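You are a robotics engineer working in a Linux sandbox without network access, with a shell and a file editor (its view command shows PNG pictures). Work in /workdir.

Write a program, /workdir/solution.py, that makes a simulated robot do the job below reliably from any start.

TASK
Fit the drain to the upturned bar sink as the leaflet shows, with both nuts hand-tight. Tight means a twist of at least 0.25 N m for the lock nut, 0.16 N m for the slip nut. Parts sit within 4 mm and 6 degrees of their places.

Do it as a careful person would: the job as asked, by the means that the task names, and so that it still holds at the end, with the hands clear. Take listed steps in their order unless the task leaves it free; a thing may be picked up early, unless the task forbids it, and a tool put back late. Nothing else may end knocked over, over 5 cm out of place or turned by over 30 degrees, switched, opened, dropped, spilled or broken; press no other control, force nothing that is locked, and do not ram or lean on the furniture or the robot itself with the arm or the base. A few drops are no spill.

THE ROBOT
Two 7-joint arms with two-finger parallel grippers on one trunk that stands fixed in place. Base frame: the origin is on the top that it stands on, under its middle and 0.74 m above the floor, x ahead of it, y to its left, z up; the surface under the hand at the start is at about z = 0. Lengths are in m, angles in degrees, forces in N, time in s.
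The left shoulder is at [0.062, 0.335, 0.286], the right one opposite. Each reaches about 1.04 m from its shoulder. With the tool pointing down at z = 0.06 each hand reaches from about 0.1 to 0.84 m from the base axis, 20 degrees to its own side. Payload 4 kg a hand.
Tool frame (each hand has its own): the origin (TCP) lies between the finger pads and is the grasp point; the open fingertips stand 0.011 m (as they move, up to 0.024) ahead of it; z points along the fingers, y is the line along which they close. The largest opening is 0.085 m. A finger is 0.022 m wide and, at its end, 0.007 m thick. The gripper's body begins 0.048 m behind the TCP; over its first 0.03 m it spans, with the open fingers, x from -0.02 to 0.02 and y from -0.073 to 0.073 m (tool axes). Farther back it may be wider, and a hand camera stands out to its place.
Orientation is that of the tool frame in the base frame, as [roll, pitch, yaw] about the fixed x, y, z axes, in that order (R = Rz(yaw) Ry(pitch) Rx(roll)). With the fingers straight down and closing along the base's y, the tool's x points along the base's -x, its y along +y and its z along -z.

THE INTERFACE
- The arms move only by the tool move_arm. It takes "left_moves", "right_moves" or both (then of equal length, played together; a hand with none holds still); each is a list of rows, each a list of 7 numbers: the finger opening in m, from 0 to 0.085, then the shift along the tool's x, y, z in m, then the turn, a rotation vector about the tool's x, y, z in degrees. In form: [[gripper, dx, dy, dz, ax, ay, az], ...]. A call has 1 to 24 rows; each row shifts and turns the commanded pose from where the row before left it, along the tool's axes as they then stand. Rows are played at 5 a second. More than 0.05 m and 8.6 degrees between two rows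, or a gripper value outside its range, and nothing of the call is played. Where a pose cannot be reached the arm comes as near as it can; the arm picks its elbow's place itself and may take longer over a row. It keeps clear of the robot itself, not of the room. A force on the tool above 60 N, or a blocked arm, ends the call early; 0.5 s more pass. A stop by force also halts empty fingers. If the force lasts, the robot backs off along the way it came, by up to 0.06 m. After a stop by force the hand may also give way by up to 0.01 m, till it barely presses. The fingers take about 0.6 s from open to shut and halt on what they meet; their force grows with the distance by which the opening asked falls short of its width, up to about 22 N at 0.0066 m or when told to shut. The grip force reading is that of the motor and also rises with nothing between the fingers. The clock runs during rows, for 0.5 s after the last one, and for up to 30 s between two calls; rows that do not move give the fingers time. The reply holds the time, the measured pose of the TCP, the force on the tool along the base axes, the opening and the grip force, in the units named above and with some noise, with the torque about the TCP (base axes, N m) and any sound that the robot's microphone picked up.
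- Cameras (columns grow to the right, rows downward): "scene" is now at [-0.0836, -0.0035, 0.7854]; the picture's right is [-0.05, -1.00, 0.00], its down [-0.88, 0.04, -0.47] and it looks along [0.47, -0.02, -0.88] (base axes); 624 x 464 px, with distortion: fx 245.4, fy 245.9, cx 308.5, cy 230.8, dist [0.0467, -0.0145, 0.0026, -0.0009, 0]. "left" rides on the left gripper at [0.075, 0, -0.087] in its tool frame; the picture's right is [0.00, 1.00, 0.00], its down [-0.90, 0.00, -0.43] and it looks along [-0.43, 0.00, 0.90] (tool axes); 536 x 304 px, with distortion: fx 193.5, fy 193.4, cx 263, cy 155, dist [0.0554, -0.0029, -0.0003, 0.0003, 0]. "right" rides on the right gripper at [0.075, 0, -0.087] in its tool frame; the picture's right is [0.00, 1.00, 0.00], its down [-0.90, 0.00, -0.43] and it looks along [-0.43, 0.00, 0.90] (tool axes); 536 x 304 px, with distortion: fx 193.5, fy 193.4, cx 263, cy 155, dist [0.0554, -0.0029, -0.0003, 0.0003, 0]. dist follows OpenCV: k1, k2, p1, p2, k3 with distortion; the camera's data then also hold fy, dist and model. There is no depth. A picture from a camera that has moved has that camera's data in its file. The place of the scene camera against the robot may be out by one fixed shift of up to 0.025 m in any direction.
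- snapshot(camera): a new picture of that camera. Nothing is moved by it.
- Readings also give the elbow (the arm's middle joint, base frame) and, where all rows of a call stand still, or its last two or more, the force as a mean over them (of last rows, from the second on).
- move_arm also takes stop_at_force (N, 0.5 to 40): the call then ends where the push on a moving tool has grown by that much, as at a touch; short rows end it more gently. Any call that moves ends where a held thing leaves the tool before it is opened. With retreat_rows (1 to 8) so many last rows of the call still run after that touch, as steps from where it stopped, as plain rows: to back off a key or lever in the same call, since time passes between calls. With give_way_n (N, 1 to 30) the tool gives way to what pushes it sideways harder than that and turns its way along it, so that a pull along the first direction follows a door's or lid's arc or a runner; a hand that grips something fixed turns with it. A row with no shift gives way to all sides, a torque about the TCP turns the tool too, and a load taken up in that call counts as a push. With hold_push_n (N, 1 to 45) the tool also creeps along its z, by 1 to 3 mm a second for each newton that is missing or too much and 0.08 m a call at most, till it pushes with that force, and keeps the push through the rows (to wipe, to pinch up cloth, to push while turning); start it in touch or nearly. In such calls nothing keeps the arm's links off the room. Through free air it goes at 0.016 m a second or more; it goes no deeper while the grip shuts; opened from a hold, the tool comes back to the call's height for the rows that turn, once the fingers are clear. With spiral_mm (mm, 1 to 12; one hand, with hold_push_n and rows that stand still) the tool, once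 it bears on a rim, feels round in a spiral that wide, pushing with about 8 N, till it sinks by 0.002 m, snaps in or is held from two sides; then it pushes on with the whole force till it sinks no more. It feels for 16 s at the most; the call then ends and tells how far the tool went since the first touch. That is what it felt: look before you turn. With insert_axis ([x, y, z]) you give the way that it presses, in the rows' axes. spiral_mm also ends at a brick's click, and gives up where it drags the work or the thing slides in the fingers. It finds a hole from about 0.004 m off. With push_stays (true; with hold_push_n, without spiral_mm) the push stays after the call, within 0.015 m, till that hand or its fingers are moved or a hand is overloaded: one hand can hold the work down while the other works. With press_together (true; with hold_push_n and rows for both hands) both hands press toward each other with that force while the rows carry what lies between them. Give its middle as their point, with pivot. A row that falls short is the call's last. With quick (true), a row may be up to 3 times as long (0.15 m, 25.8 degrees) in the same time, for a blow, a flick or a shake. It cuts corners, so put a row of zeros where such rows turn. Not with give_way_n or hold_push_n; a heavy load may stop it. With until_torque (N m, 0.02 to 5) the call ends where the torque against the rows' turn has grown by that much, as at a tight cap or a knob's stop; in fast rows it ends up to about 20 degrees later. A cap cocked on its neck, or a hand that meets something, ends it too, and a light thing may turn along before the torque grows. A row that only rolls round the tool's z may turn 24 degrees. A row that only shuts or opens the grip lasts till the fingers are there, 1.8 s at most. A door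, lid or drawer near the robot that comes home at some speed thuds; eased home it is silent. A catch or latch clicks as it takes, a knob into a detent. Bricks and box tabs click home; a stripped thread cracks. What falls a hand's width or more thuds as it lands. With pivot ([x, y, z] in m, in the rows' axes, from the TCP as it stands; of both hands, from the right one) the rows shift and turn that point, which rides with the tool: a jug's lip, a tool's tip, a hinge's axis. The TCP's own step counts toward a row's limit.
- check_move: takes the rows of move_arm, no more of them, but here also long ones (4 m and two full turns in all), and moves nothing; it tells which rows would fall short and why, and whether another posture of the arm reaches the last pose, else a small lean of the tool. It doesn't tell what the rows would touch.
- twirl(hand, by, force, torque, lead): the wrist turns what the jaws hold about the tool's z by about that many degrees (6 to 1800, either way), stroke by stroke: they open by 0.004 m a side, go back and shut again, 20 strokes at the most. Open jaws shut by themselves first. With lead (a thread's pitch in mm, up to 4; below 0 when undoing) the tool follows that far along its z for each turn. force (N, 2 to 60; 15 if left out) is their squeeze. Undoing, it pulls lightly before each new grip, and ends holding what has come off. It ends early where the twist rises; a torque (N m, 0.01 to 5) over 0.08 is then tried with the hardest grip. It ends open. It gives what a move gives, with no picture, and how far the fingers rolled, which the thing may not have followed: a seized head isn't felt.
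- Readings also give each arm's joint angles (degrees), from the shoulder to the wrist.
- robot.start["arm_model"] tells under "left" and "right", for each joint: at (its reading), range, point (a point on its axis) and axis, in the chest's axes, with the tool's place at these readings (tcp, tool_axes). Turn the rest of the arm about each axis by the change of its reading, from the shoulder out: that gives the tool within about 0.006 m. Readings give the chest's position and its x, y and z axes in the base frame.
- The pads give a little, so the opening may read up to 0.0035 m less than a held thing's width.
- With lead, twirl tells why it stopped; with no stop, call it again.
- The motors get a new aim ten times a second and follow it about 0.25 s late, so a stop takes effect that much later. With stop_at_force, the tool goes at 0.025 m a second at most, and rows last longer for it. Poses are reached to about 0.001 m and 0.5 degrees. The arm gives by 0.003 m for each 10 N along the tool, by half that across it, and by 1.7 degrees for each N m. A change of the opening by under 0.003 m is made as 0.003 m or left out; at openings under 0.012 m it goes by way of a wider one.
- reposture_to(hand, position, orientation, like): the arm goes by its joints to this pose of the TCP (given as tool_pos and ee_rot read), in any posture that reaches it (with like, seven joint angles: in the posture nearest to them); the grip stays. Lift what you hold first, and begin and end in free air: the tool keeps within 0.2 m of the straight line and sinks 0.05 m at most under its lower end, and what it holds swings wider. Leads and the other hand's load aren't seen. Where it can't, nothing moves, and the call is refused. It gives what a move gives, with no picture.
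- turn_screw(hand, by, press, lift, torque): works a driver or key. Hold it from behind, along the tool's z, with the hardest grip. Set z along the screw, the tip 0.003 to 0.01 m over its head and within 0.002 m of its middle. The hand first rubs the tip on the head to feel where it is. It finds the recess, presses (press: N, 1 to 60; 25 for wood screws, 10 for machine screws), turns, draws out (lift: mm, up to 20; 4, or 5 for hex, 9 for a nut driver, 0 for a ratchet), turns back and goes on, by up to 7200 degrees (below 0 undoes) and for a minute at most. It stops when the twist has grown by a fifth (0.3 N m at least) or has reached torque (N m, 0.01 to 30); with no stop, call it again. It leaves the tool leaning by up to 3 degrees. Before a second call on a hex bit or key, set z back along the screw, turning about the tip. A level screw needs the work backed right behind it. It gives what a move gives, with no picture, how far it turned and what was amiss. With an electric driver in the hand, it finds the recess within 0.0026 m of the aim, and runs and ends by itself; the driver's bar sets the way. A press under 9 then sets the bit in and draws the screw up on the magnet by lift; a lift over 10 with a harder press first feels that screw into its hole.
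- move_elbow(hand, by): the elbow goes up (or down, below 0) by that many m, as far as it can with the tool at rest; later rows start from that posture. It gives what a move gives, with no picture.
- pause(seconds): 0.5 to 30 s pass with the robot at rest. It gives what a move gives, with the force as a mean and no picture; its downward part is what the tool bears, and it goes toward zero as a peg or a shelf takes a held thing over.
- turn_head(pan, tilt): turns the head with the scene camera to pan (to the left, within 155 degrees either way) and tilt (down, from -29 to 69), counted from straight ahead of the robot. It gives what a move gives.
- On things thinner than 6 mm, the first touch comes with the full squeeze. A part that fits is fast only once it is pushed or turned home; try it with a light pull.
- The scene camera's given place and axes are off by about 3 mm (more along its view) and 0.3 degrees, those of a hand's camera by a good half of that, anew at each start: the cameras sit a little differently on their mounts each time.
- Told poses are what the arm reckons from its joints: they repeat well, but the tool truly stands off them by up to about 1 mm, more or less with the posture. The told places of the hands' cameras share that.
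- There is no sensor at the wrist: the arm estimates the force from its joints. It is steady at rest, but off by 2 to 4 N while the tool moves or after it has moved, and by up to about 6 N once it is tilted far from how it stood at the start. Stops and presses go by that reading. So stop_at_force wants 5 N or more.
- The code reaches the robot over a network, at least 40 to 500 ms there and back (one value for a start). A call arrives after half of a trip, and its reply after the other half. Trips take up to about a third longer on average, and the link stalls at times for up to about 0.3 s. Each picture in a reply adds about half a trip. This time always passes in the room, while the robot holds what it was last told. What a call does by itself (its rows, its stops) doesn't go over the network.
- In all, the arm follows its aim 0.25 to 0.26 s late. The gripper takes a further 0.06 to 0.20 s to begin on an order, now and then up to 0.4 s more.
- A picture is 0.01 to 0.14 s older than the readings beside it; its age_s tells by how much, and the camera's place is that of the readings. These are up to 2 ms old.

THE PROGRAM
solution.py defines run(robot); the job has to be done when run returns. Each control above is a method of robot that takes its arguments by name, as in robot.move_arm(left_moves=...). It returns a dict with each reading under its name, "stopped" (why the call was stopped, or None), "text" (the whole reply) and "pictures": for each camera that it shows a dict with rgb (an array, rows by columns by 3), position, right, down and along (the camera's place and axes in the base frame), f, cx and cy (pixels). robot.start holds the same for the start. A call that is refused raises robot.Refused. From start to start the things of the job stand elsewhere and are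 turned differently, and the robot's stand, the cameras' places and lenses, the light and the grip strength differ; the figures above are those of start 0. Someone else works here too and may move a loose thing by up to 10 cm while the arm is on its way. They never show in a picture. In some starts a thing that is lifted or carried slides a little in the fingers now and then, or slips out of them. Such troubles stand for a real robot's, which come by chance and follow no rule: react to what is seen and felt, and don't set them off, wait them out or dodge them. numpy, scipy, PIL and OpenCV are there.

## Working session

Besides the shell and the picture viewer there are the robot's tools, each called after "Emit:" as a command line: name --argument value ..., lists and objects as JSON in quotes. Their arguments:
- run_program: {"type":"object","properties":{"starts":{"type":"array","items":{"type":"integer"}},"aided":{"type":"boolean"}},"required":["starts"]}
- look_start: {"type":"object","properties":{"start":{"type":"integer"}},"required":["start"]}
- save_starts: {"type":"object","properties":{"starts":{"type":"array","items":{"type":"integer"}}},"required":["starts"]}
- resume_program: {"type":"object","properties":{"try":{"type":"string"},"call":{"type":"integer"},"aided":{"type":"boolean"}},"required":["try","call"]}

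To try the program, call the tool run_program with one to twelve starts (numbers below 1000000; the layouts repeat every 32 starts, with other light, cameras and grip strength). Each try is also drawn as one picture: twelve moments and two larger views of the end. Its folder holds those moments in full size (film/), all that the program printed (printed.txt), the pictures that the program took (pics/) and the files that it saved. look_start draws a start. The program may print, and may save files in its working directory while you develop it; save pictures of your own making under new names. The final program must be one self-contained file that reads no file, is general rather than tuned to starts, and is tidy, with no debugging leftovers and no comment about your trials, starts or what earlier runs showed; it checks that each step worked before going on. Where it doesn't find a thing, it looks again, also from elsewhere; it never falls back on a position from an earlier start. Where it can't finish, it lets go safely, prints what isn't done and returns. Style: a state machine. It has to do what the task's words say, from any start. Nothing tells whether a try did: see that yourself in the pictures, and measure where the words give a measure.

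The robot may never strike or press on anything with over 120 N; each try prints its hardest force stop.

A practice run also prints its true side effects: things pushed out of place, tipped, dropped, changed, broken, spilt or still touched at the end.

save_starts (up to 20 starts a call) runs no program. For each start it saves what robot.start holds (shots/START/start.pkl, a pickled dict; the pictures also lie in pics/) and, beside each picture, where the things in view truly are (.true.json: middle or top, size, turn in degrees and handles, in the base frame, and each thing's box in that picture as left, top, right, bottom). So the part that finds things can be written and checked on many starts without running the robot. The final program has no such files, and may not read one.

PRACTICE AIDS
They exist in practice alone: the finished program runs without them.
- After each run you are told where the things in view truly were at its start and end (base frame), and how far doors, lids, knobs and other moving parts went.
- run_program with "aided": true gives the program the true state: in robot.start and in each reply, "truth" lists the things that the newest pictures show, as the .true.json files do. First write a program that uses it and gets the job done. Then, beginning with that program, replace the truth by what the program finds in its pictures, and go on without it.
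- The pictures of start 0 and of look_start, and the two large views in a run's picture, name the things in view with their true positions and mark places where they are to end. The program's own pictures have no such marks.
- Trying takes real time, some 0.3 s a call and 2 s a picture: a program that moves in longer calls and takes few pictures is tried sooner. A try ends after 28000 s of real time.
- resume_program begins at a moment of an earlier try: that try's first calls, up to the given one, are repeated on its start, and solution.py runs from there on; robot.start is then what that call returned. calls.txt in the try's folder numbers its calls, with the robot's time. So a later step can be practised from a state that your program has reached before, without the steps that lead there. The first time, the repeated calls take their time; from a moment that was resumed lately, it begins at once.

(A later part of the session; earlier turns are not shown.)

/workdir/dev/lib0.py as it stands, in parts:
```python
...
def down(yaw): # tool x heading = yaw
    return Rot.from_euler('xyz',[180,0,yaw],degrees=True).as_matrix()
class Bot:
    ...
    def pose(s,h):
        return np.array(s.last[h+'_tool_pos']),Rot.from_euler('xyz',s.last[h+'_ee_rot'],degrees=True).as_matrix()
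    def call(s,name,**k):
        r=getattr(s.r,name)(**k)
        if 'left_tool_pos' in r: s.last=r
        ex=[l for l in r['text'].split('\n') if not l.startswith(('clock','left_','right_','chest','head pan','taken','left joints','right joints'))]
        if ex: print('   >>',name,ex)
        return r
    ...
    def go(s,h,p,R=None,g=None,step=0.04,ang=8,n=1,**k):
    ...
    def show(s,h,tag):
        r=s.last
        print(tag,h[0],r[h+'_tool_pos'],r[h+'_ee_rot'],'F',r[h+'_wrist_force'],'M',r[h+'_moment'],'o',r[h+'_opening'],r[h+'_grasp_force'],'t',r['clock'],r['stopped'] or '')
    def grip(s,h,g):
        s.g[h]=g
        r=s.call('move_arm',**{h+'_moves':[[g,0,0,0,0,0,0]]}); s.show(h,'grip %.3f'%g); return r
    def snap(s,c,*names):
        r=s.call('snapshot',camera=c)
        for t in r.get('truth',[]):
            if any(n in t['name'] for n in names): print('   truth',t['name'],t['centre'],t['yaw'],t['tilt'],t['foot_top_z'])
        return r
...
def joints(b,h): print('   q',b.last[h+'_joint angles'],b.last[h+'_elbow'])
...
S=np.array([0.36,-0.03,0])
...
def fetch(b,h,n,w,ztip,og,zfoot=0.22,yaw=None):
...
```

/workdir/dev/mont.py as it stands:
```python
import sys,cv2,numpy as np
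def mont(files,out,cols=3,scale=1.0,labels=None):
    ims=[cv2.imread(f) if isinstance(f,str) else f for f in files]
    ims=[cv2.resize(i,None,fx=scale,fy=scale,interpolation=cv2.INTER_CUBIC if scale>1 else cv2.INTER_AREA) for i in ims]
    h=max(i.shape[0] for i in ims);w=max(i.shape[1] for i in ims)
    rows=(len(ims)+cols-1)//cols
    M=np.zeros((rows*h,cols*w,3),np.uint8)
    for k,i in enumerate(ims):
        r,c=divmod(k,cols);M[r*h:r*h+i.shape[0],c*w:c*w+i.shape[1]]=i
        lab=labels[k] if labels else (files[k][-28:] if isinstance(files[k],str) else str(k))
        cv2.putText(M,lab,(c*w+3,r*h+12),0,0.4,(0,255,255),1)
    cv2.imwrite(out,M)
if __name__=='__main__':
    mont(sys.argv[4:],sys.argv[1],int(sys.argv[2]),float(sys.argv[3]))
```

Emit:
run_program --starts '[1,2,5,11,13,15]' --aided true

```text
start 1: the program ran to its end; ended at 169 s after 70 calls; force stops 0; side effects: none; picture: runs/011_start1/film.png
truly, at the start (base frame, m): rubber gasket middle [0.301, 0.352, 0.02], turned -66.0 degrees; friction ring middle [0.356, 0.228, 0.019], turned -66.0 degrees; lock shell middle [0.411, -0.294, 0.021], turned -179.0 degrees; flanged tailpiece middle [0.147, -0.325, 0.038], turned 84.0 degrees; lock nut middle [0.535, -0.333, 0.005], turned -54.0 degrees; slip nut middle [0.226, -0.254, 0.008], turned 29.0 degrees; bar sink middle [0.36, -0.03, 0.097], turned -90.0 degrees; sink clip carton middle [0.68, -0.51, 0.04], turned -97.0 degrees
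truly, at the end (base frame, m): rubber gasket middle [0.301, 0.352, 0.02], turned -66.0 degrees; friction ring middle [0.356, 0.228, 0.019], turned -66.0 degrees; lock shell middle [0.411, -0.294, 0.021], turned -179.0 degrees; tailpiece washer middle [0.202, -0.464, 0.006], turned -105.0 degrees; flanged tailpiece middle [0.147, -0.325, 0.038], turned 84.0 degrees; lock nut middle [0.533, -0.335, 0.005], turned -55.0 degrees; slip nut middle [0.226, -0.254, 0.008], turned 29.0 degrees; sink clip carton middle [0.68, -0.51, 0.04], turned -97.0 degrees; bar sink middle [0.36, -0.03, 0.097], turned -90.0 degrees
   truth lock nut [0.535, -0.333, 0.033] -54.0 0 [0.029, 0.038]
   truth lock nut [0.535, -0.333, 0.034] -55.0 0 [0.029, 0.038]
   truth lock nut [0.533, -0.335, 0.034] -55.0 0 [0.03, 0.039]
w0.0571 f36 kept 35.8 s
w0.0571 f36 kept 36.4 s
w0.0571 f37 kept 36.4 s

start 2: the program ran to its end; ended at 149 s after 70 calls; force stops 0; side effects: none; picture: runs/011_start2/film.png
truly, at the start (base frame, m): rubber gasket middle [0.258, 0.357, 0.02], turned -86.0 degrees; friction ring middle [0.268, 0.221, 0.019], turned -86.0 degrees; lock shell middle [0.049, -0.149, 0.021], turned 179.0 degrees; tailpiece washer middle [0.466, -0.374, 0.006], turned -70.0 degrees; flanged tailpiece middle [0.278, -0.488, 0.038], turned 59.0 degrees; lock nut middle [0.446, -0.503, 0.005], turned 171.0 degrees; slip nut middle [0.281, -0.26, 0.008], turned 101.0 degrees; bar sink middle [0.36, -0.03, 0.097], turned -90.0 degrees; sink clip carton middle [0.68, -0.51, 0.04], turned -97.0 degrees
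truly, at the end (base frame, m): rubber gasket middle [0.258, 0.357, 0.02], turned -86.0 degrees; friction ring middle [0.268, 0.221, 0.019], turned -86.0 degrees; lock shell middle [0.049, -0.149, 0.021], turned 179.0 degrees; tailpiece washer middle [0.466, -0.374, 0.006], turned -70.0 degrees; flanged tailpiece middle [0.278, -0.488, 0.038], turned 59.0 degrees; lock nut middle [0.447, -0.503, 0.005], turned 170.0 degrees; slip nut middle [0.281, -0.26, 0.008], turned 101.0 degrees; bar sink middle [0.36, -0.03, 0.097], turned -90.0 degrees; sink clip carton middle [0.68, -0.51, 0.04], turned -97.0 degrees
   truth lock nut [0.446, -0.503, 0.034] 171.0 0 [0.03, 0.039]
   truth lock nut [0.446, -0.503, 0.033] 171.0 0 [0.029, 0.038]
   truth lock nut [0.447, -0.503, 0.034] 171.0 0 [0.03, 0.039]
w0.0575 f20 kept 32.9 s
w0.0575 f19 kept 33.1 s
w0.0573 f20 kept 32.7 s

start 5: the program ran to its end; ended at 144 s after 61 calls; force stops 0; side effects: none; picture: runs/011_start5/film.png
truly, at the start (base frame, m): rubber gasket middle [0.148, 0.147, 0.02], turned -73.0 degrees; friction ring middle [0.189, 0.017, 0.019], turned -73.0 degrees; lock shell middle [0.396, -0.507, 0.021], turned -4.0 degrees; tailpiece washer middle [0.284, -0.437, 0.006], turned -130.0 degrees; flanged tailpiece middle [0.499, -0.572, 0.038], turned -150.0 degrees; lock nut middle [0.353, -0.626, 0.005], turned -29.0 degrees; slip nut middle [0.163, -0.617, 0.008], turned 100.0 degrees; drain leaflet middle [0.561, 0.157, 0.133], turned -94.0 degrees; bar sink middle [0.36, -0.23, 0.097], turned -90.0 degrees
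truly, at the end (base frame, m): rubber gasket middle [0.148, 0.147, 0.02], turned -73.0 degrees; friction ring middle [0.189, 0.017, 0.019], turned -73.0 degrees; lock shell middle [0.396, -0.507, 0.021], turned -4.0 degrees; tailpiece washer middle [0.284, -0.437, 0.006], turned -130.0 degrees; flanged tailpiece middle [0.499, -0.572, 0.038], turned -150.0 degrees; lock nut middle [0.355, -0.626, 0.005], turned -42.0 degrees; slip nut middle [0.163, -0.617, 0.008], turned 100.0 degrees; drain leaflet middle [0.561, 0.157, 0.133], turned -94.0 degrees; bar sink middle [0.36, -0.23, 0.097], turned -90.0 degrees; sink clip carton middle [0.68, -0.71, 0.04], turned -97.0 degrees
   truth lock nut [0.354, -0.626, 0.035] -29.0 0 [0.03, 0.04]
   >> move_arm ['heard: thud', 'stopped in row 8 (right hand): the held thing left the tool; the commanded pose is now the measured one']
   truth lock nut [0.355, -0.627, 0.035] -42.0 0 [0.03, 0.039]
w0.0575 f32 kept 37.2 s
w0.0575 f32 LOST in move 4 at 14.0 s z 0.183 stopped in row 8 (
w0.0580 f32 kept 37.9 s

start 11: the program ran to its end; ended at 141 s after 70 calls; force stops 0; side effects: none; picture: runs/011_start11/film.png
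truly, at the start (base frame, m): rubber gasket middle [0.26, 0.39, 0.02], turned -66.0 degrees; friction ring middle [0.316, 0.266, 0.019], turned -66.0 degrees; lock shell middle [0.218, -0.338, 0.021], turned -124.0 degrees; tailpiece washer middle [0.385, -0.449, 0.006], turned -138.0 degrees; flanged tailpiece middle [0.481, -0.332, 0.038], turned 0.0 degrees; lock nut middle [0.559, -0.237, 0.005], turned 72.0 degrees; slip nut middle [0.375, -0.249, 0.008], turned 56.0 degrees; bar sink middle [0.36, -0.03, 0.097], turned -90.0 degrees
truly, at the end (base frame, m): rubber gasket middle [0.26, 0.39, 0.02], turned -66.0 degrees; friction ring middle [0.316, 0.266, 0.019], turned -66.0 degrees; lock shell middle [0.218, -0.338, 0.021], turned -124.0 degrees; tailpiece washer middle [0.385, -0.449, 0.006], turned -138.0 degrees; flanged tailpiece middle [0.481, -0.332, 0.038], turned 0.0 degrees; lock nut middle [0.56, -0.237, 0.005], turned 69.0 degrees; slip nut middle [0.375, -0.249, 0.008], turned 56.0 degrees; bar sink middle [0.36, -0.03, 0.097], turned -90.0 degrees; sink clip carton middle [0.68, -0.51, 0.04], turned -97.0 degrees
   truth lock nut [0.559, -0.237, 0.034] 71.0 0 [0.029, 0.039]
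   truth lock nut [0.559, -0.236, 0.034] 71.0 0 [0.029, 0.039]
   truth lock nut [0.561, -0.237, 0.033] 70.0 0 [0.029, 0.038]
w0.0577 f24 kept 31.6 s
w0.0577 f23 kept 30.9 s
w0.0573 f24 kept 32.0 s

start 13: the program ran to its end; ended at 84 s after 46 calls; force stops 0; side effects: none; picture: runs/011_start13/film.png
truly, at the start (base frame, m): rubber gasket middle [0.421, 0.375, 0.02], turned -95.0 degrees; friction ring middle [0.408, 0.24, 0.019], turned -95.0 degrees; lock shell middle [0.297, -0.276, 0.021], turned -75.0 degrees; tailpiece washer middle [0.39, -0.53, 0.006], turned -53.0 degrees; flanged tailpiece middle [0.146, -0.225, 0.038], turned 103.0 degrees; lock nut middle [0.448, -0.413, 0.005], turned 114.0 degrees; slip nut middle [0.257, -0.409, 0.008], turned 103.0 degrees; bar sink middle [0.36, -0.03, 0.097], turned -90.0 degrees
truly, at the end (base frame, m): rubber gasket middle [0.421, 0.375, 0.02], turned -95.0 degrees; friction ring middle [0.408, 0.24, 0.019], turned -95.0 degrees; lock shell middle [0.297, -0.276, 0.021], turned -75.0 degrees; tailpiece washer middle [0.39, -0.53, 0.006], turned -53.0 degrees; flanged tailpiece middle [0.146, -0.225, 0.038], turned 103.0 degrees; lock nut middle [0.459, -0.398, 0.005], turned -176.0 degrees; slip nut middle [0.257, -0.409, 0.008], turned 103.0 degrees; bar sink middle [0.36, -0.03, 0.097], turned -90.0 degrees; sink clip carton middle [0.68, -0.51, 0.04], turned -97.0 degrees
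   truth lock nut [0.448, -0.413, 0.033] 113.0 0 [0.029, 0.038]
   >> move_arm ['heard: thud', 'stopped in row 11 (right hand): the held thing left the tool; the commanded pose is now the measured one']
   >> move_arm ['heard: thud', 'stopped in row 10 (right hand): the held thing left the tool; the commanded pose is now the measured one']
w0.0573 f21 kept 31.5 s
w0.0570 f21 LOST in move 0 at 2.8 s z 0.240 stopped in row 11 
w0.0573 f21 LOST in move 2 at 8.3 s z 0.241 stopped in row 10

start 15: the program ran to its end; ended at 156 s after 70 calls; force stops 0; side effects: none; picture: runs/011_start15/film.png
truly, at the start (base frame, m): rubber gasket middle [0.212, 0.26, 0.02], turned -96.0 degrees; friction ring middle [0.198, 0.125, 0.019], turned -96.0 degrees; lock shell middle [0.2, -0.434, 0.021], turned 124.0 degrees; tailpiece washer middle [0.352, -0.325, 0.006], turned 8.0 degrees; flanged tailpiece middle [0.436, -0.354, 0.038], turned -169.0 degrees; lock nut middle [0.382, -0.489, 0.005], turned 90.0 degrees; slip nut middle [0.291, -0.571, 0.008], turned -104.0 degrees; bar sink middle [0.31, -0.13, 0.097], turned -90.0 degrees; drain leaflet middle [0.611, 0.133, 0.133], turned -83.0 degrees
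truly, at the end (base frame, m): rubber gasket middle [0.212, 0.26, 0.02], turned -96.0 degrees; friction ring middle [0.198, 0.125, 0.019], turned -96.0 degrees; lock shell middle [0.2, -0.434, 0.021], turned 124.0 degrees; tailpiece washer middle [0.352, -0.325, 0.006], turned 8.0 degrees; flanged tailpiece middle [0.436, -0.354, 0.038], turned -169.0 degrees; lock nut middle [0.383, -0.49, 0.005], turned 91.0 degrees; slip nut middle [0.291, -0.571, 0.008], turned -104.0 degrees; bar sink middle [0.31, -0.13, 0.097], turned -90.0 degrees; sink clip carton middle [0.63, -0.61, 0.04], turned -97.0 degrees; drain leaflet middle [0.611, 0.133, 0.133], turned -83.0 degrees
   truth lock nut [0.383, -0.49, 0.034] 91.0 0 [0.03, 0.039]
   truth lock nut [0.382, -0.491, 0.033] 91.0 0 [0.029, 0.038]
   truth lock nut [0.383, -0.49, 0.035] 91.0 1 [0.03, 0.04]
w0.0581 f36 kept 34.2 s
w0.0575 f36 kept 34.2 s
w0.0575 f36 kept 34.3 s
```

```bash
cd /workdir; grep -n "124\.[0-9] s" runs/010_start13/calls.txt; cat dev/lib0.py > solution.py; cat >> solution.py <<'E'
def run(robot):
    b=Bot(robot)
    h='right';n='lock nut'
    R=down(-12)
    b.go(h,S+[0,0,0.24],R,g=0.07)
    b.go(h,S+[0,0,0.183+0.0195],R,step=0.01);b.snap(h,n)
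    for i in range(4):
        r=b.call('twirl',hand=h,by=500,lead=2.2,torque=0.35);b.show(h,'twirl');joints(b,h);b.snap(h,n,'sink','shell')
E
```

```text
100:100 124.1 s move_arm
101:101 124.2 s snapshot
```

Emit:
resume_program --try "010_start13" --call 100 --aided true

```text
start 13: the program ran to its end; ended at 304 s after 11 calls; force stops 0; side effects: none; picture: runs/012_start13/film.png
truly, at the start (base frame, m): rubber gasket middle [0.421, 0.375, 0.02], turned -95.0 degrees; friction ring middle [0.408, 0.24, 0.019], turned -95.0 degrees; lock shell middle [0.297, -0.276, 0.021], turned -75.0 degrees; tailpiece washer middle [0.39, -0.53, 0.006], turned -53.0 degrees; flanged tailpiece middle [0.146, -0.225, 0.038], turned 103.0 degrees; lock nut middle [0.448, -0.413, 0.005], turned 114.0 degrees; slip nut middle [0.257, -0.409, 0.008], turned 103.0 degrees; bar sink middle [0.36, -0.03, 0.097], turned -90.0 degrees
truly, at the end (base frame, m): friction ring middle [0.359, -0.031, 0.131], turned -95.0 degrees; lock shell middle [0.36, -0.031, 0.153], turned -138.0 degrees; flanged tailpiece middle [0.146, -0.225, 0.038], turned 103.0 degrees; lock nut middle [0.36, -0.031, 0.179], turned -88.0 degrees; slip nut middle [0.257, -0.409, 0.008], turned 103.0 degrees; bar sink middle [0.36, -0.031, 0.097], turned -90.0 degrees; seal rest middle [0.415, 0.308, 0.009], turned -95.0 degrees; drain leaflet middle [0.655, 0.314, 0.133], turned -85.0 degrees
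go [ 0.36 -0.03  0.24] r [0.3595, -0.0298, 0.2397] [179.6, -0.3, -12.3] F [0.2, 1.0, -1.4] M [-0.25, -0.04, -0.02] o 0.0703 0.0 t 125.5 
go [ 0.36   -0.03    0.2025] r [0.3602, -0.0298, 0.2024] [-180.0, 0.3, -11.7] F [0.1, 1.3, 2.1] M [-0.2, -0.13, 0.04] o 0.0699 0.0 t 126.9 
   truth lock nut [0.351, -0.032, 0.191] 110.0 31 [0.169, 0.212]
   >> twirl ['fingers rolled: 500.0', 'strokes: 4']
twirl r [0.3598, -0.0294, 0.2003] [179.4, 0.4, -151.7] F [-0.9, -0.1, 0.4] M [-0.04, -0.13, -0.07] o 0.0729 0.0 t 163.2 
   q [80.1, 27.4, 51.4, 101.7, -24.6, 62.2, -171.8] [0.1021, -0.1361, 0.6569]
   truth lock shell [0.36, -0.03, 0.153] -74.0 0 [0.131, 0.174]
   truth lock nut [0.361, -0.029, 0.189] -35.0 19 [0.172, 0.206]
   truth bar sink [0.36, -0.03, 0.097] -90.0 0 [0.0, 0.193]
   >> twirl ['fingers rolled: 500.0', 'strokes: 4']
twirl r [0.3599, -0.0289, 0.1983] [179.9, 1.0, -111.5] F [-0.8, 1.6, 0.3] M [-0.29, -0.12, 0.04] o 0.0718 0.0 t 210.9 
   q [74.6, 25.1, 42.3, 101.9, -20.0, 59.7, -136.4] [0.115, -0.1562, 0.665]
   truth lock shell [0.36, -0.03, 0.153] -74.0 0 [0.131, 0.174]
   truth lock nut [0.36, -0.03, 0.185] -166.0 0 [0.181, 0.19]
   truth bar sink [0.36, -0.03, 0.097] -90.0 0 [0.0, 0.193]
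   >> twirl ['fingers rolled: 500.0', 'strokes: 4']
twirl r [0.3601, -0.0292, 0.1947] [-179.4, 0.8, -71.0] F [0.8, 0.4, 0.4] M [-0.08, 0.04, 0.07] o 0.071 0.1 t 258.2 
   q [71.7, 24.5, 38.0, 102.3, -18.1, 58.4, -97.9] [0.122, -0.1629, 0.667]
   truth lock shell [0.36, -0.03, 0.153] -74.0 0 [0.131, 0.174]
   truth lock nut [0.36, -0.03, 0.182] 53.0 0 [0.178, 0.187]
   truth bar sink [0.36, -0.03, 0.097] -90.0 0 [0.0, 0.193]
   >> twirl ['fingers rolled: 500.0', 'strokes: 6']
twirl r [0.3596, -0.0305, 0.1926] [179.3, 0.4, -151.1] F [-1.2, 0.2, -0.2] M [-0.11, -0.14, 0.04] o 0.071 0.0 t 303.8 
   q [74.4, 25.6, 42.4, 102.5, -20.6, 59.2, -175.2] [0.117, -0.1529, 0.6631]
   truth lock shell [0.36, -0.031, 0.153] -138.0 0 [0.132, 0.174]
   truth lock nut [0.36, -0.031, 0.179] -88.0 0 [0.175, 0.184]
   truth bar sink [0.36, -0.031, 0.097] -90.0 0 [0.0, 0.193]
```

```bash
cd /workdir; tail -2 runs/012_start13/calls.txt; cat dev/lib0.py > solution.py; cat >> solution.py <<'E'
def run(robot):
    b=Bot(robot)
    h='right';n='lock nut'
    for i in range(2):
        r=b.call('twirl',hand=h,by=500,lead=2.2,torque=0.35);b.show(h,'twirl');joints(b,h);b.snap(h,n,'sink','shell')
    b.go(h,S+[0,0,0.3],g=0.075)
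    n='tailpiece washer'
    R,off=fetch(b,h,n,0.035,0.004,0.06,0.2)
    b.go(h,S+[0,0,0.185]-R@off,R,step=0.002,stop_at_force=6);b.snap(h,n)
    b.grip(h,0.06);b.snap(h,n)
    b.go(h,[S[0],S[1],0.3],R);b.snap(h,n)
E
```

```text
110 303.8 s twirl
111 303.9 s snapshot
```

Emit:
resume_program --try "012_start13" --call 111 --aided true

```text
start 13: the program ran to its end; ended at 368 s after 25 calls; force stops 0; side effects: none; picture: runs/013_start13/film.png
truly, at the start (base frame, m): rubber gasket middle [0.421, 0.375, 0.02], turned -95.0 degrees; friction ring middle [0.408, 0.24, 0.019], turned -95.0 degrees; lock shell middle [0.297, -0.276, 0.021], turned -75.0 degrees; tailpiece washer middle [0.39, -0.53, 0.006], turned -53.0 degrees; flanged tailpiece middle [0.146, -0.225, 0.038], turned 103.0 degrees; lock nut middle [0.448, -0.413, 0.005], turned 114.0 degrees; slip nut middle [0.257, -0.409, 0.008], turned 103.0 degrees; bar sink middle [0.36, -0.03, 0.097], turned -90.0 degrees
truly, at the end (base frame, m): rubber gasket middle [0.361, -0.03, 0.129], turned -97.0 degrees; friction ring middle [0.36, -0.031, 0.131], turned -97.0 degrees; lock shell middle [0.359, -0.031, 0.153], turned -154.0 degrees; tailpiece washer middle [0.36, -0.03, 0.196], turned -46.0 degrees; flanged tailpiece middle [0.146, -0.225, 0.038], turned 103.0 degrees; lock nut middle [0.359, -0.031, 0.178], turned 115.0 degrees; slip nut middle [0.257, -0.409, 0.008], turned 103.0 degrees; bar sink middle [0.359, -0.031, 0.097], turned -90.0 degrees; seal rest middle [0.415, 0.308, 0.009], turned -95.0 degrees; drain leaflet middle [0.655, 0.314, 0.133], turned -85.0 degrees
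3582, 0.698]
go [ 0.39   -0.53    0.1071] r [0.3891, -0.5302, 0.106] [-180.0, 0.1, -31.0] F [0.1, 0.9, 1.3] M [-0.16, 0.02, -0.01] o 0.0603 0.0 t 349.4 
   truth tailpiece washer [0.39, -0.53, 0.006] -53.0 0 [0.0, 0.012]
go [ 0.39   -0.53    0.0271] r [0.39, -0.5292, 0.0274] [-180.0, 0.2, -30.5] F [0.5, -0.4, 1.8] M [0.08, 0.07, 0.01] o 0.0603 0.2 t 351.7 
   q [-22.9, 37.2, 11.7, 118.3, -16.1, 26.1, 16.3] [0.293, -0.4338, 0.62]
grip 0.000 r [0.3903, -0.5294, 0.0278] [-180.0, 0.1, -30.5] F [0.5, -0.4, 2.1] M [0.09, 0.05, 0.0] o 0.034 20.6 t 352.9 
   truth tailpiece washer [0.391, -0.529, 0.006] -53.0 0 [0.0, 0.012]
go [ 0.3903 -0.5294  0.0578] r [0.3906, -0.5294, 0.0576] [-180.0, 0.1, -30.5] F [0.0, 1.5, -0.8] M [-0.22, -0.08, 0.0] o 0.034 21.3 t 354.1 
   truth tailpiece washer [0.391, -0.53, 0.036] -53.0 0 [0.03, 0.042]
go [ 0.3903 -0.5294  0.2978] r [0.3904, -0.5287, 0.2965] [-179.9, 0.1, -30.5] F [-0.4, 0.7, 1.4] M [-0.07, -0.02, 0.06] o 0.0333 20.9 t 357.0 
   truth tailpiece washer [0.39, -0.529, 0.274] -46.0 0 [0.268, 0.28]
   q [-15.7, 11.7, 19.2, 95.8, -4.1, 73.3, 5.2] [0.143, -0.3591, 0.6969]
go [ 0.3603 -0.0294  0.2678] r [0.3608, -0.0305, 0.2664] [179.9, 0.2, -30.7] F [0.1, -0.3, 0.4] M [0.0, -0.01, 0.04] o 0.0333 20.8 t 361.1 
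   q [36.3, 18.7, -11.3, 92.0, 3.7, 69.9, -79.0] [0.171, -0.2549, 0.6851]
go [ 0.3603 -0.0294  0.2278] r [0.3608, -0.03, 0.2267] [179.9, -0.2, -30.3] F [-0.4, 0.3, 2.1] M [-0.03, -0.12, -0.03] o 0.0333 20.5 t 362.6 
   truth tailpiece washer [0.362, -0.03, 0.205] -46.0 0 [0.199, 0.211]
   >> move_arm ["stopped in row 6 (right hand): the force on the tool changed by as much as was asked; the commanded pose now lies on the row's line, as far along as the tool got"]
go [ 0.3603 -0.0294  0.2128] r [0.3597, -0.0294, 0.2187] [179.8, -0.1, -30.4] F [-0.3, 0.0, 2.0] M [0.06, 0.08, 0.03] o 0.0333 21.0 t 364.6 stopped in row 6 (right hand): the force on the tool changed by as much as was asked; the commanded pose now lies on the row's line, as far along as the tool got
   truth tailpiece washer [0.36, -0.03, 0.196] -46.0 0 [0.191, 0.202]
grip 0.060 r [0.3595, -0.0284, 0.2187] [179.8, -0.1, -30.4] F [-0.6, 0.6, 1.2] M [0.01, -0.05, 0.02] o 0.0607 0.1 t 366.7 
   truth tailpiece washer [0.36, -0.03, 0.196] -46.0 0 [0.191, 0.202]
go [ 0.36 -0.03  0.3 ] r [0.361, -0.0301, 0.3005] [180.0, 0.3, -30.4] F [-0.6, 1.2, -0.9] M [-0.25, -0.05, -0.13] o 0.0607 0.1 t 368.2 
   truth tailpiece washer [0.36, -0.03, 0.196] -46.0 0 [0.191, 0.202]
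```

```bash
cd /workdir; D=$(ls -d runs/* | tail -1); cut -c1-400 $D/printed.txt | head -22
```

```text
   >> twirl ['fingers rolled: 141.0', 'strokes: 3', 'stopped: the twist at the wrist rose to the torque asked for']
twirl r [0.3596, -0.0301, 0.1925] [-179.8, 0.5, -83.9] F [-0.8, 1.3, 1.1] M [-0.17, -0.15, -0.16] o 0.0722 0.1 t 330.7 the twist at the wrist rose to the torque asked for
   q [61.0, 22.8, 22.5, 101.8, -10.6, 57.0, -118.2] [0.145, -0.188, 0.6729]
   truth lock shell [0.359, -0.031, 0.153] -154.0 0 [0.132, 0.174]
   truth lock nut [0.359, -0.031, 0.178] 117.0 0 [0.174, 0.183]
   truth bar sink [0.359, -0.031, 0.097] -90.0 0 [0.0, 0.193]
   >> twirl ['fingers rolled: 1.0', 'strokes: 2', 'stopped: the twist at the wrist rose to the torque asked for']
twirl r [0.3595, -0.03, 0.1927] [-179.8, 0.5, -98.1] F [-0.1, 0.6, 1.5] M [-0.04, 0.02, -0.08] o 0.0725 0.0 t 342.6 the twist at the wrist rose to the torque asked for
   q [63.4, 23.1, 25.7, 102.0, -12.0, 57.1, -131.2] [0.1399, -0.183, 0.6721]
   truth lock shell [0.359, -0.031, 0.153] -154.0 0 [0.132, 0.174]
   truth lock nut [0.359, -0.031, 0.178] 115.0 0 [0.174, 0.183]
   truth bar sink [0.359, -0.031, 0.097] -90.0 0 [0.0, 0.193]
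go [ 0.36 -0.03  0.3 ] r [0.3604, -0.0306, 0.3005] [-179.8, 0.6, -98.1] F [-0.9, 1.0, 0.5] M [-0.09, -0.17, -0.02] o 0.0751 0.0 t 344.1 
pick tailpiece washer tilt 0
go [ 0.39 -0.53  0.3 ] r [0.3876, -0.5303, 0.3005] [-179.9, -0.1, -30.9] F [0.5, 1.8, 0.5] M [-0.32, 0.05, 0.0] o 0.0603 0.0 t 347.8 
   q [-15.2, 11.2, 20.2, 95.7, -4.1, 73.7, 5.3] [0.139, -0.3582, 0.698]
go [ 0.39   -0.53    0.1071] r [0.3891, -0.5302, 0.106] [-180.0, 0.1, -31.0] F [0.1, 0.9, 1.3] M [-0.16, 0.02, -0.01] o 0.0603 0.0 t 349.4 
   truth tailpiece washer [0.39, -0.53, 0.006] -53.0 0 [0.0, 0.012]
go [ 0.39   -0.53    0.0271] r [0.39, -0.5292, 0.0274] [-180.0, 0.2, -30.5] F [0.5, -0.4, 1.8] M [0.08, 0.07, 0.01] o 0.0603 0.2 t 351.7 
   q [-22.9, 37.2, 11.7, 118.3, -16.1, 26.1, 16.3] [0.293, -0.4338, 0.62]
grip 0.000 r [0.3903, -0.5294, 0.0278] [-180.0, 0.1, -30.5] F [0.5, -0.4, 2.1] M [0.09, 0.05, 0.0] o 0.034 20.6 t 352.9 
   truth tailpiece washer [0.391, -0.529, 0.006] -53.0 0 [0.0, 0.012]
```

```bash
cd /workdir; tail -1 runs/013_start13/calls.txt; cat dev/lib0.py > solution.py; cat >> solution.py <<'E'
def run(robot):
    b=Bot(robot)
    h='right'
    n='flanged tailpiece'
    R,off=fetch(b,h,n,0.038,0.045,0.06,0.21)
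    b.go(h,S+[0,0,0.185]-R@off,R,step=0.002,stop_at_force=6);b.snap(h,n,'washer')
    b.grip(h,0.06);b.snap(h,n)
    b.go(h,b.pose(h)[0]+[0,0,0.1],R);b.snap(h,n,'washer')
E
```

```text
136 368.3 s snapshot
```

Emit:
resume_program --try "013_start13" --call 136 --aided true

```text
start 13: the program ran to its end; ended at 390 s after 20 calls; force stops 0; side effects: none; picture: runs/014_start13/film.png
truly, at the start (base frame, m): rubber gasket middle [0.421, 0.375, 0.02], turned -95.0 degrees; friction ring middle [0.408, 0.24, 0.019], turned -95.0 degrees; lock shell middle [0.297, -0.276, 0.021], turned -75.0 degrees; tailpiece washer middle [0.39, -0.53, 0.006], turned -53.0 degrees; flanged tailpiece middle [0.146, -0.225, 0.038], turned 103.0 degrees; lock nut middle [0.448, -0.413, 0.005], turned 114.0 degrees; slip nut middle [0.257, -0.409, 0.008], turned 103.0 degrees; bar sink middle [0.36, -0.03, 0.097], turned -90.0 degrees
truly, at the end (base frame, m): rubber gasket middle [0.361, -0.03, 0.129], turned -97.0 degrees; friction ring middle [0.36, -0.031, 0.131], turned -97.0 degrees; lock shell middle [0.359, -0.031, 0.153], turned -154.0 degrees; tailpiece washer middle [0.36, -0.031, 0.196], turned -53.0 degrees; flanged tailpiece middle [0.36, -0.031, 0.233], turned 103.0 degrees; lock nut middle [0.359, -0.031, 0.178], turned 115.0 degrees; slip nut middle [0.257, -0.409, 0.008], turned 103.0 degrees; bar sink middle [0.359, -0.031, 0.097], turned -90.0 degrees; seal rest middle [0.415, 0.308, 0.009], turned -95.0 degrees; drain leaflet middle [0.655, 0.314, 0.133], turned -85.0 degrees
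[0.146, -0.225, 0.038] 103.0 0 [0.0, 0.076]
go [ 0.1512 -0.2182  0.0703] r [0.1513, -0.2175, 0.0699] [-180.0, 21.8, 52.6] F [0.0, 1.6, 1.2] M [-0.26, -0.19, 0.01] o 0.0599 0.0 t 375.4 
   q [38.6, 27.7, -16.6, 139.7, 11.6, 36.1, -13.0] [0.2151, -0.2131, 0.6589]
grip 0.000 r [0.1514, -0.2178, 0.0707] [-180.0, 21.8, 52.2] F [-0.3, 0.7, 0.7] M [-0.15, -0.15, 0.0] o 0.0377 20.9 t 376.6 
   truth flanged tailpiece [0.146, -0.226, 0.038] 103.0 0 [0.0, 0.076]
go [ 0.1514 -0.2178  0.1007] r [0.1513, -0.2172, 0.1006] [-180.0, 21.8, 52.2] F [-0.4, 0.9, -0.7] M [-0.16, -0.18, 0.04] o 0.0377 21.0 t 377.7 
   truth flanged tailpiece [0.146, -0.225, 0.068] 103.0 0 [0.03, 0.106]
go [ 0.1514 -0.2178  0.3407] r [0.151, -0.2183, 0.3405] [-180.0, 21.8, 52.3] F [-0.8, 2.0, -1.2] M [-0.38, -0.21, 0.05] o 0.0377 20.4 t 380.0 
   truth flanged tailpiece [0.145, -0.226, 0.308] 103.0 0 [0.27, 0.346]
   q [29.1, -6.2, -19.3, 109.8, -0.5, 97.8, 4.4] [0.0209, -0.3579, 0.7039]
go [ 0.3654 -0.0228  0.3107] r [0.3655, -0.0212, 0.3096] [-180.0, 21.8, 52.3] F [-0.8, -0.3, 0.5] M [0.03, -0.32, -0.04] o 0.0377 21.1 t 382.5 
   q [37.4, 35.5, -18.5, 62.1, 10.1, 105.7, -1.6] [0.2561, -0.187, 0.6289]
go [ 0.3654 -0.0228  0.2807] r [0.3656, -0.0237, 0.2813] [-180.0, 21.8, 52.3] F [-0.9, 0.8, 0.9] M [-0.1, -0.24, 0.07] o 0.0377 21.0 t 383.7 
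   truth flanged tailpiece [0.36, -0.032, 0.248] 103.0 0 [0.21, 0.286]
   >> move_arm ["stopped in row 11 (right hand): the force on the tool changed by as much as was asked; the commanded pose now lies on the row's line, as far along as the tool got"]
go [ 0.3654 -0.0228  0.2557] r [0.3656, -0.0227, 0.2655] [-180.0, 21.8, 52.3] F [0.2, 1.6, 1.0] M [-0.2, 0.02, 0.04] o 0.0377 20.3 t 386.7 stopped in row 11 (right hand): the force on the tool changed by as much as was asked; the commanded pose now lies on the row's line, as far along as the tool got
   truth tailpiece washer [0.36, -0.031, 0.196] -53.0 0 [0.19, 0.202]
   truth flanged tailpiece [0.36, -0.031, 0.233] 103.0 0 [0.195, 0.271]
grip 0.060 r [0.3656, -0.0227, 0.2655] [-180.0, 21.8, 52.3] F [0.1, 1.7, 0.5] M [-0.21, 0.01, 0.04] o 0.0603 0.0 t 388.0 
   truth flanged tailpiece [0.36, -0.031, 0.233] 103.0 0 [0.195, 0.271]
go [ 0.3656 -0.0227  0.3655] r [0.3654, -0.0222, 0.3653] [179.7, 21.7, 51.7] F [-0.3, 1.1, -0.8] M [-0.23, -0.14, 0.09] o 0.0603 0.1 t 389.4 
   truth tailpiece washer [0.36, -0.031, 0.196] -53.0 0 [0.191, 0.202]
   truth flanged tailpiece [0.36, -0.031, 0.233] 103.0 0 [0.195, 0.271]
```

```bash
cd /workdir; D=$(ls -d runs/* | tail -1); cut -c1-300 $D/printed.txt | head -12; F=$(ls $D/pics/*right.png | tail -8); python3 dev/mont.py dev/m.png 4 0.9 $F
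```

```text
pick flanged tailpiece tilt 22
go [ 0.2103 -0.1408  0.3   ] r [0.21, -0.1417, 0.2996] [-180.0, -0.3, 53.0] F [1.0, 1.3, 1.6] M [-0.25, 0.08, -0.01] o 0.0599 0.1 t 371.3 
   q [30.6, -8.4, -17.3, 115.1, -2.6, 72.6, 6.1] [0.008, -0.367, 0.7021]
go [ 0.1694 -0.1944  0.1444] r [0.1691, -0.1952, 0.1447] [-179.8, 22.4, 52.8] F [-0.4, 2.4, 0.2] M [-0.4, -0.14, 0.05] o 0.0599 0.1 t 373.0 
   truth flanged tailpiece [0.146, -0.225, 0.038] 103.0 0 [0.0, 0.076]
go [ 0.1512 -0.2182  0.0703] r [0.1513, -0.2175, 0.0699] [-180.0, 21.8, 52.6] F [0.0, 1.6, 1.2] M [-0.26, -0.19, 0.01] o 0.0599 0.0 t 375.4 
   q [38.6, 27.7, -16.6, 139.7, 11.6, 36.1, -13.0] [0.2151, -0.2131, 0.6589]
grip 0.000 r [0.1514, -0.2178, 0.0707] [-180.0, 21.8, 52.2] F [-0.3, 0.7, 0.7] M [-0.15, -0.15, 0.0] o 0.0377 20.9 t 376.6 
   truth flanged tailpiece [0.146, -0.226, 0.038] 103.0 0 [0.0, 0.076]
go [ 0.1514 -0.2178  0.1007] r [0.1513, -0.2172, 0.1006] [-180.0, 21.8, 52.2] F [-0.4, 0.9, -0.7] M [-0.16, -0.18, 0.04] o 0.0377 21.0 t 377.7 
   truth flanged tailpiece [0.146, -0.225, 0.068] 103.0 0 [0.03, 0.106]
go [ 0.1514 -0.2178  0.3407] r [0.151, -0.2183, 0.3405] [-180.0, 21.8, 52.3] F [-0.8, 2.0, -1.2] M [-0.38, -0.21, 0.05] o 0.0377 20.4 t 380.0 
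```

View /workdir/dev/m.png

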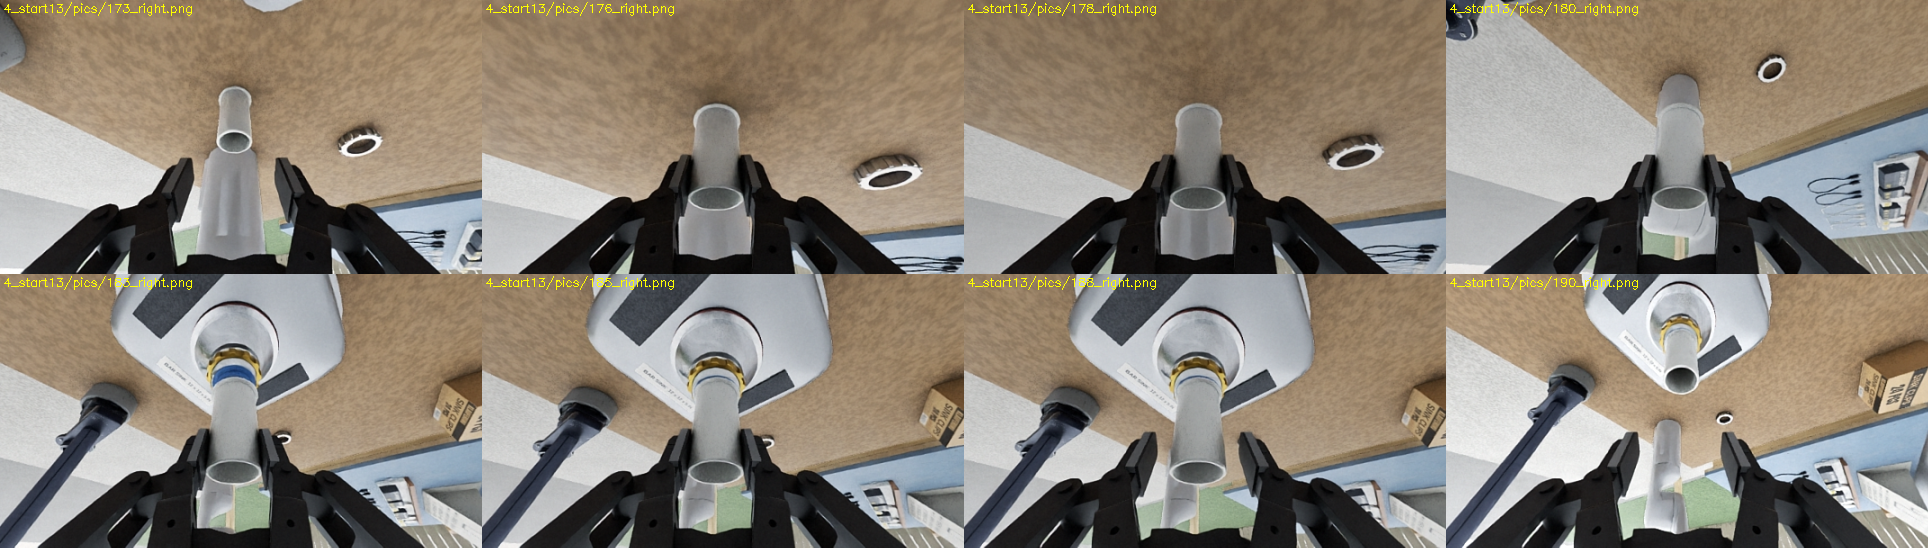

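```bash
cd /workdir; tail -1 runs/014_start13/calls.txt; cat dev/lib0.py > solution.py; cat >> solution.py <<'E'
def run(robot):
    b=Bot(robot)
    h='right'
    n='slip nut'
    S[:2]=[0.3595,-0.031]
    R,off=fetch(b,h,n,0.057,0.003,0.075,0.28)
    b.go(h,S+[0,0,0.255]-R@off,R,step=0.002,stop_at_force=6);b.snap(h,n,'tailp')
    b.go(h,S+[0,0,0.19]-R@off,R,step=0.004,stop_at_force=6);b.snap(h,n,'tailp')
    b.grip(h,0.07);b.snap(h,n,'tailp')
    b.go(h,b.pose(h)[0]+[0,0,0.1],R);b.snap(h,n,'tailp')
E
```

```text
156 389.5 s snapshot
```

Emit:
resume_program --try "014_start13" --call 156 --aided true

```text
start 13: the program ran to its end; ended at 415 s after 22 calls; force stops 0; side effects: none; picture: runs/015_start13/film.png
truly, at the start (base frame, m): rubber gasket middle [0.421, 0.375, 0.02], turned -95.0 degrees; friction ring middle [0.408, 0.24, 0.019], turned -95.0 degrees; lock shell middle [0.297, -0.276, 0.021], turned -75.0 degrees; tailpiece washer middle [0.39, -0.53, 0.006], turned -53.0 degrees; flanged tailpiece middle [0.146, -0.225, 0.038], turned 103.0 degrees; lock nut middle [0.448, -0.413, 0.005], turned 114.0 degrees; slip nut middle [0.257, -0.409, 0.008], turned 103.0 degrees; bar sink middle [0.36, -0.03, 0.097], turned -90.0 degrees
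truly, at the end (base frame, m): rubber gasket middle [0.361, -0.031, 0.129], turned -97.0 degrees; friction ring middle [0.36, -0.031, 0.131], turned -97.0 degrees; lock shell middle [0.359, -0.031, 0.153], turned -154.0 degrees; flanged tailpiece middle [0.359, -0.031, 0.233], turned 98.0 degrees; lock nut middle [0.359, -0.031, 0.178], turned 115.0 degrees; slip nut middle [0.359, -0.031, 0.199], turned 103.0 degrees; bar sink middle [0.359, -0.031, 0.097], turned -90.0 degrees; seal rest middle [0.415, 0.308, 0.009], turned -95.0 degrees; drain leaflet middle [0.655, 0.314, 0.133], turned -85.0 degrees
6, -0.02] o 0.057 21.0 t 397.9 
   truth slip nut [0.257, -0.409, 0.008] 103.0 0 [0.0, 0.015]
go [ 0.2604 -0.4106  0.0545] r [0.2613, -0.4108, 0.0549] [-180.0, 9.7, -21.0] F [-1.3, -0.4, -0.7] M [0.01, -0.25, -0.02] o 0.057 21.3 t 399.0 
   truth slip nut [0.258, -0.41, 0.038] 103.0 0 [0.03, 0.045]
go [ 0.2604 -0.4106  0.2945] r [0.2593, -0.4105, 0.2941] [-179.9, 9.7, -21.0] F [0.2, 0.7, -1.0] M [-0.14, -0.06, 0.07] o 0.057 20.5 t 401.0 
   truth slip nut [0.256, -0.41, 0.273] 103.0 1 [0.265, 0.282]
   q [-6.5, -4.5, 14.5, 114.1, 1.0, 79.9, -0.4] [0.0281, -0.332, 0.7051]
go [ 0.3629 -0.0326  0.3045] r [0.3621, -0.0314, 0.304] [-179.9, 9.8, -20.9] F [-2.0, 1.0, 1.6] M [-0.21, -0.38, 0.0] o 0.057 20.9 t 403.9 
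   q [28.7, 20.6, -13.9, 83.2, -4.0, 81.2, -62.1] [0.1909, -0.2638, 0.6799]
go [ 0.3629 -0.0326  0.3045] r [0.3632, -0.0329, 0.3039] [-180.0, 9.8, -20.9] F [-2.6, 1.7, 1.0] M [-0.31, -0.47, -0.01] o 0.057 21.1 t 404.7 
   truth slip nut [0.36, -0.032, 0.283] 103.0 1 [0.275, 0.292]
go [ 0.3629 -0.0326  0.2795] r [0.363, -0.0329, 0.2787] [-180.0, 9.8, -20.9] F [-0.2, 0.0, 2.8] M [0.0, -0.22, 0.05] o 0.057 20.8 t 408.1 
   truth tailpiece washer [0.36, -0.031, 0.196] -53.0 0 [0.19, 0.202]
   truth flanged tailpiece [0.36, -0.032, 0.233] 99.0 0 [0.195, 0.271]
   truth slip nut [0.36, -0.033, 0.258] 103.0 1 [0.25, 0.266]
   >> move_arm ["stopped in row 17 (right hand): the force on the tool changed by as much as was asked; the commanded pose now lies on the row's line, as far along as the tool got"]
go [ 0.3629 -0.0326  0.2145] r [0.3629, -0.0332, 0.2243] [-180.0, 9.3, -20.9] F [-1.3, 1.1, 1.8] M [-0.19, -0.23, 0.01] o 0.057 21.1 t 412.3 stopped in row 17 (right hand): the force on the tool changed by as much as was asked; the commanded pose now lies on the row's line, as far along as the tool got
   truth flanged tailpiece [0.36, -0.032, 0.233] 99.0 0 [0.195, 0.271]
   truth slip nut [0.36, -0.033, 0.204] 103.0 2 [0.195, 0.212]
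grip 0.070 r [0.3629, -0.0333, 0.2242] [-180.0, 9.3, -20.9] F [-0.5, 1.3, 0.9] M [-0.23, -0.11, 0.04] o 0.0703 0.1 t 413.4 
   truth flanged tailpiece [0.359, -0.031, 0.233] 98.0 0 [0.195, 0.271]
   truth slip nut [0.359, -0.031, 0.199] 103.0 0 [0.192, 0.207]
go [ 0.3629 -0.0333  0.3242] r [0.3628, -0.0333, 0.3248] [179.8, 9.5, -21.5] F [-0.9, 0.8, 0.0] M [-0.13, -0.14, -0.07] o 0.0703 0.1 t 414.7 
   truth flanged tailpiece [0.359, -0.031, 0.233] 98.0 0 [0.195, 0.271]
   truth slip nut [0.359, -0.031, 0.199] 103.0 0 [0.192, 0.207]
```

```bash
cd /workdir; D=$(ls -d runs/* | tail -1); cut -c1-300 $D/printed.txt | head -12; F=$(ls $D/pics/*right.png | tail -8); python3 dev/mont.py dev/m.png 4 0.9 $F
```

```text
pick slip nut tilt 10
go [ 0.3024 -0.4262  0.3   ] r [0.3031, -0.4267, 0.2997] [-179.6, 0.3, -20.7] F [0.3, 1.1, 1.0] M [-0.12, -0.03, -0.06] o 0.0751 0.1 t 392.5 
   q [-6.1, -5.5, 14.8, 113.1, 1.1, 72.6, -0.2] [0.021, -0.331, 0.7051]
go [ 0.2732 -0.4151  0.1031] r [0.2733, -0.4163, 0.1029] [179.5, 10.0, -20.7] F [-0.6, 0.2, 1.9] M [-0.02, -0.2, 0.07] o 0.0751 0.0 t 394.1 
   truth slip nut [0.257, -0.409, 0.008] 103.0 0 [0.0, 0.015]
go [ 0.2602 -0.4102  0.0243] r [0.2603, -0.4106, 0.0244] [180.0, 9.9, -20.9] F [-1.0, 1.7, 2.1] M [-0.33, -0.23, 0.03] o 0.0751 0.1 t 396.4 
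   q [-15.9, 32.5, 8.0, 139.9, -12.5, 18.1, 14.4] [0.277, -0.3968, 0.6401]
grip 0.000 r [0.2604, -0.4106, 0.0245] [-180.0, 9.7, -21.0] F [-0.6, 0.6, 0.8] M [-0.2, -0.16, -0.02] o 0.057 21.0 t 397.9 
   truth slip nut [0.257, -0.409, 0.008] 103.0 0 [0.0, 0.015]
go [ 0.2604 -0.4106  0.0545] r [0.2613, -0.4108, 0.0549] [-180.0, 9.7, -21.0] F [-1.3, -0.4, -0.7] M [0.01, -0.25, -0.02] o 0.057 21.3 t 399.0 
   truth slip nut [0.258, -0.41, 0.038] 103.0 0 [0.03, 0.045]
go [ 0.2604 -0.4106  0.2945] r [0.2593, -0.4105, 0.2941] [-179.9, 9.7, -21.0] F [0.2, 0.7, -1.0] M [-0.14, -0.06, 0.07] o 0.057 20.5 t 401.0 
```

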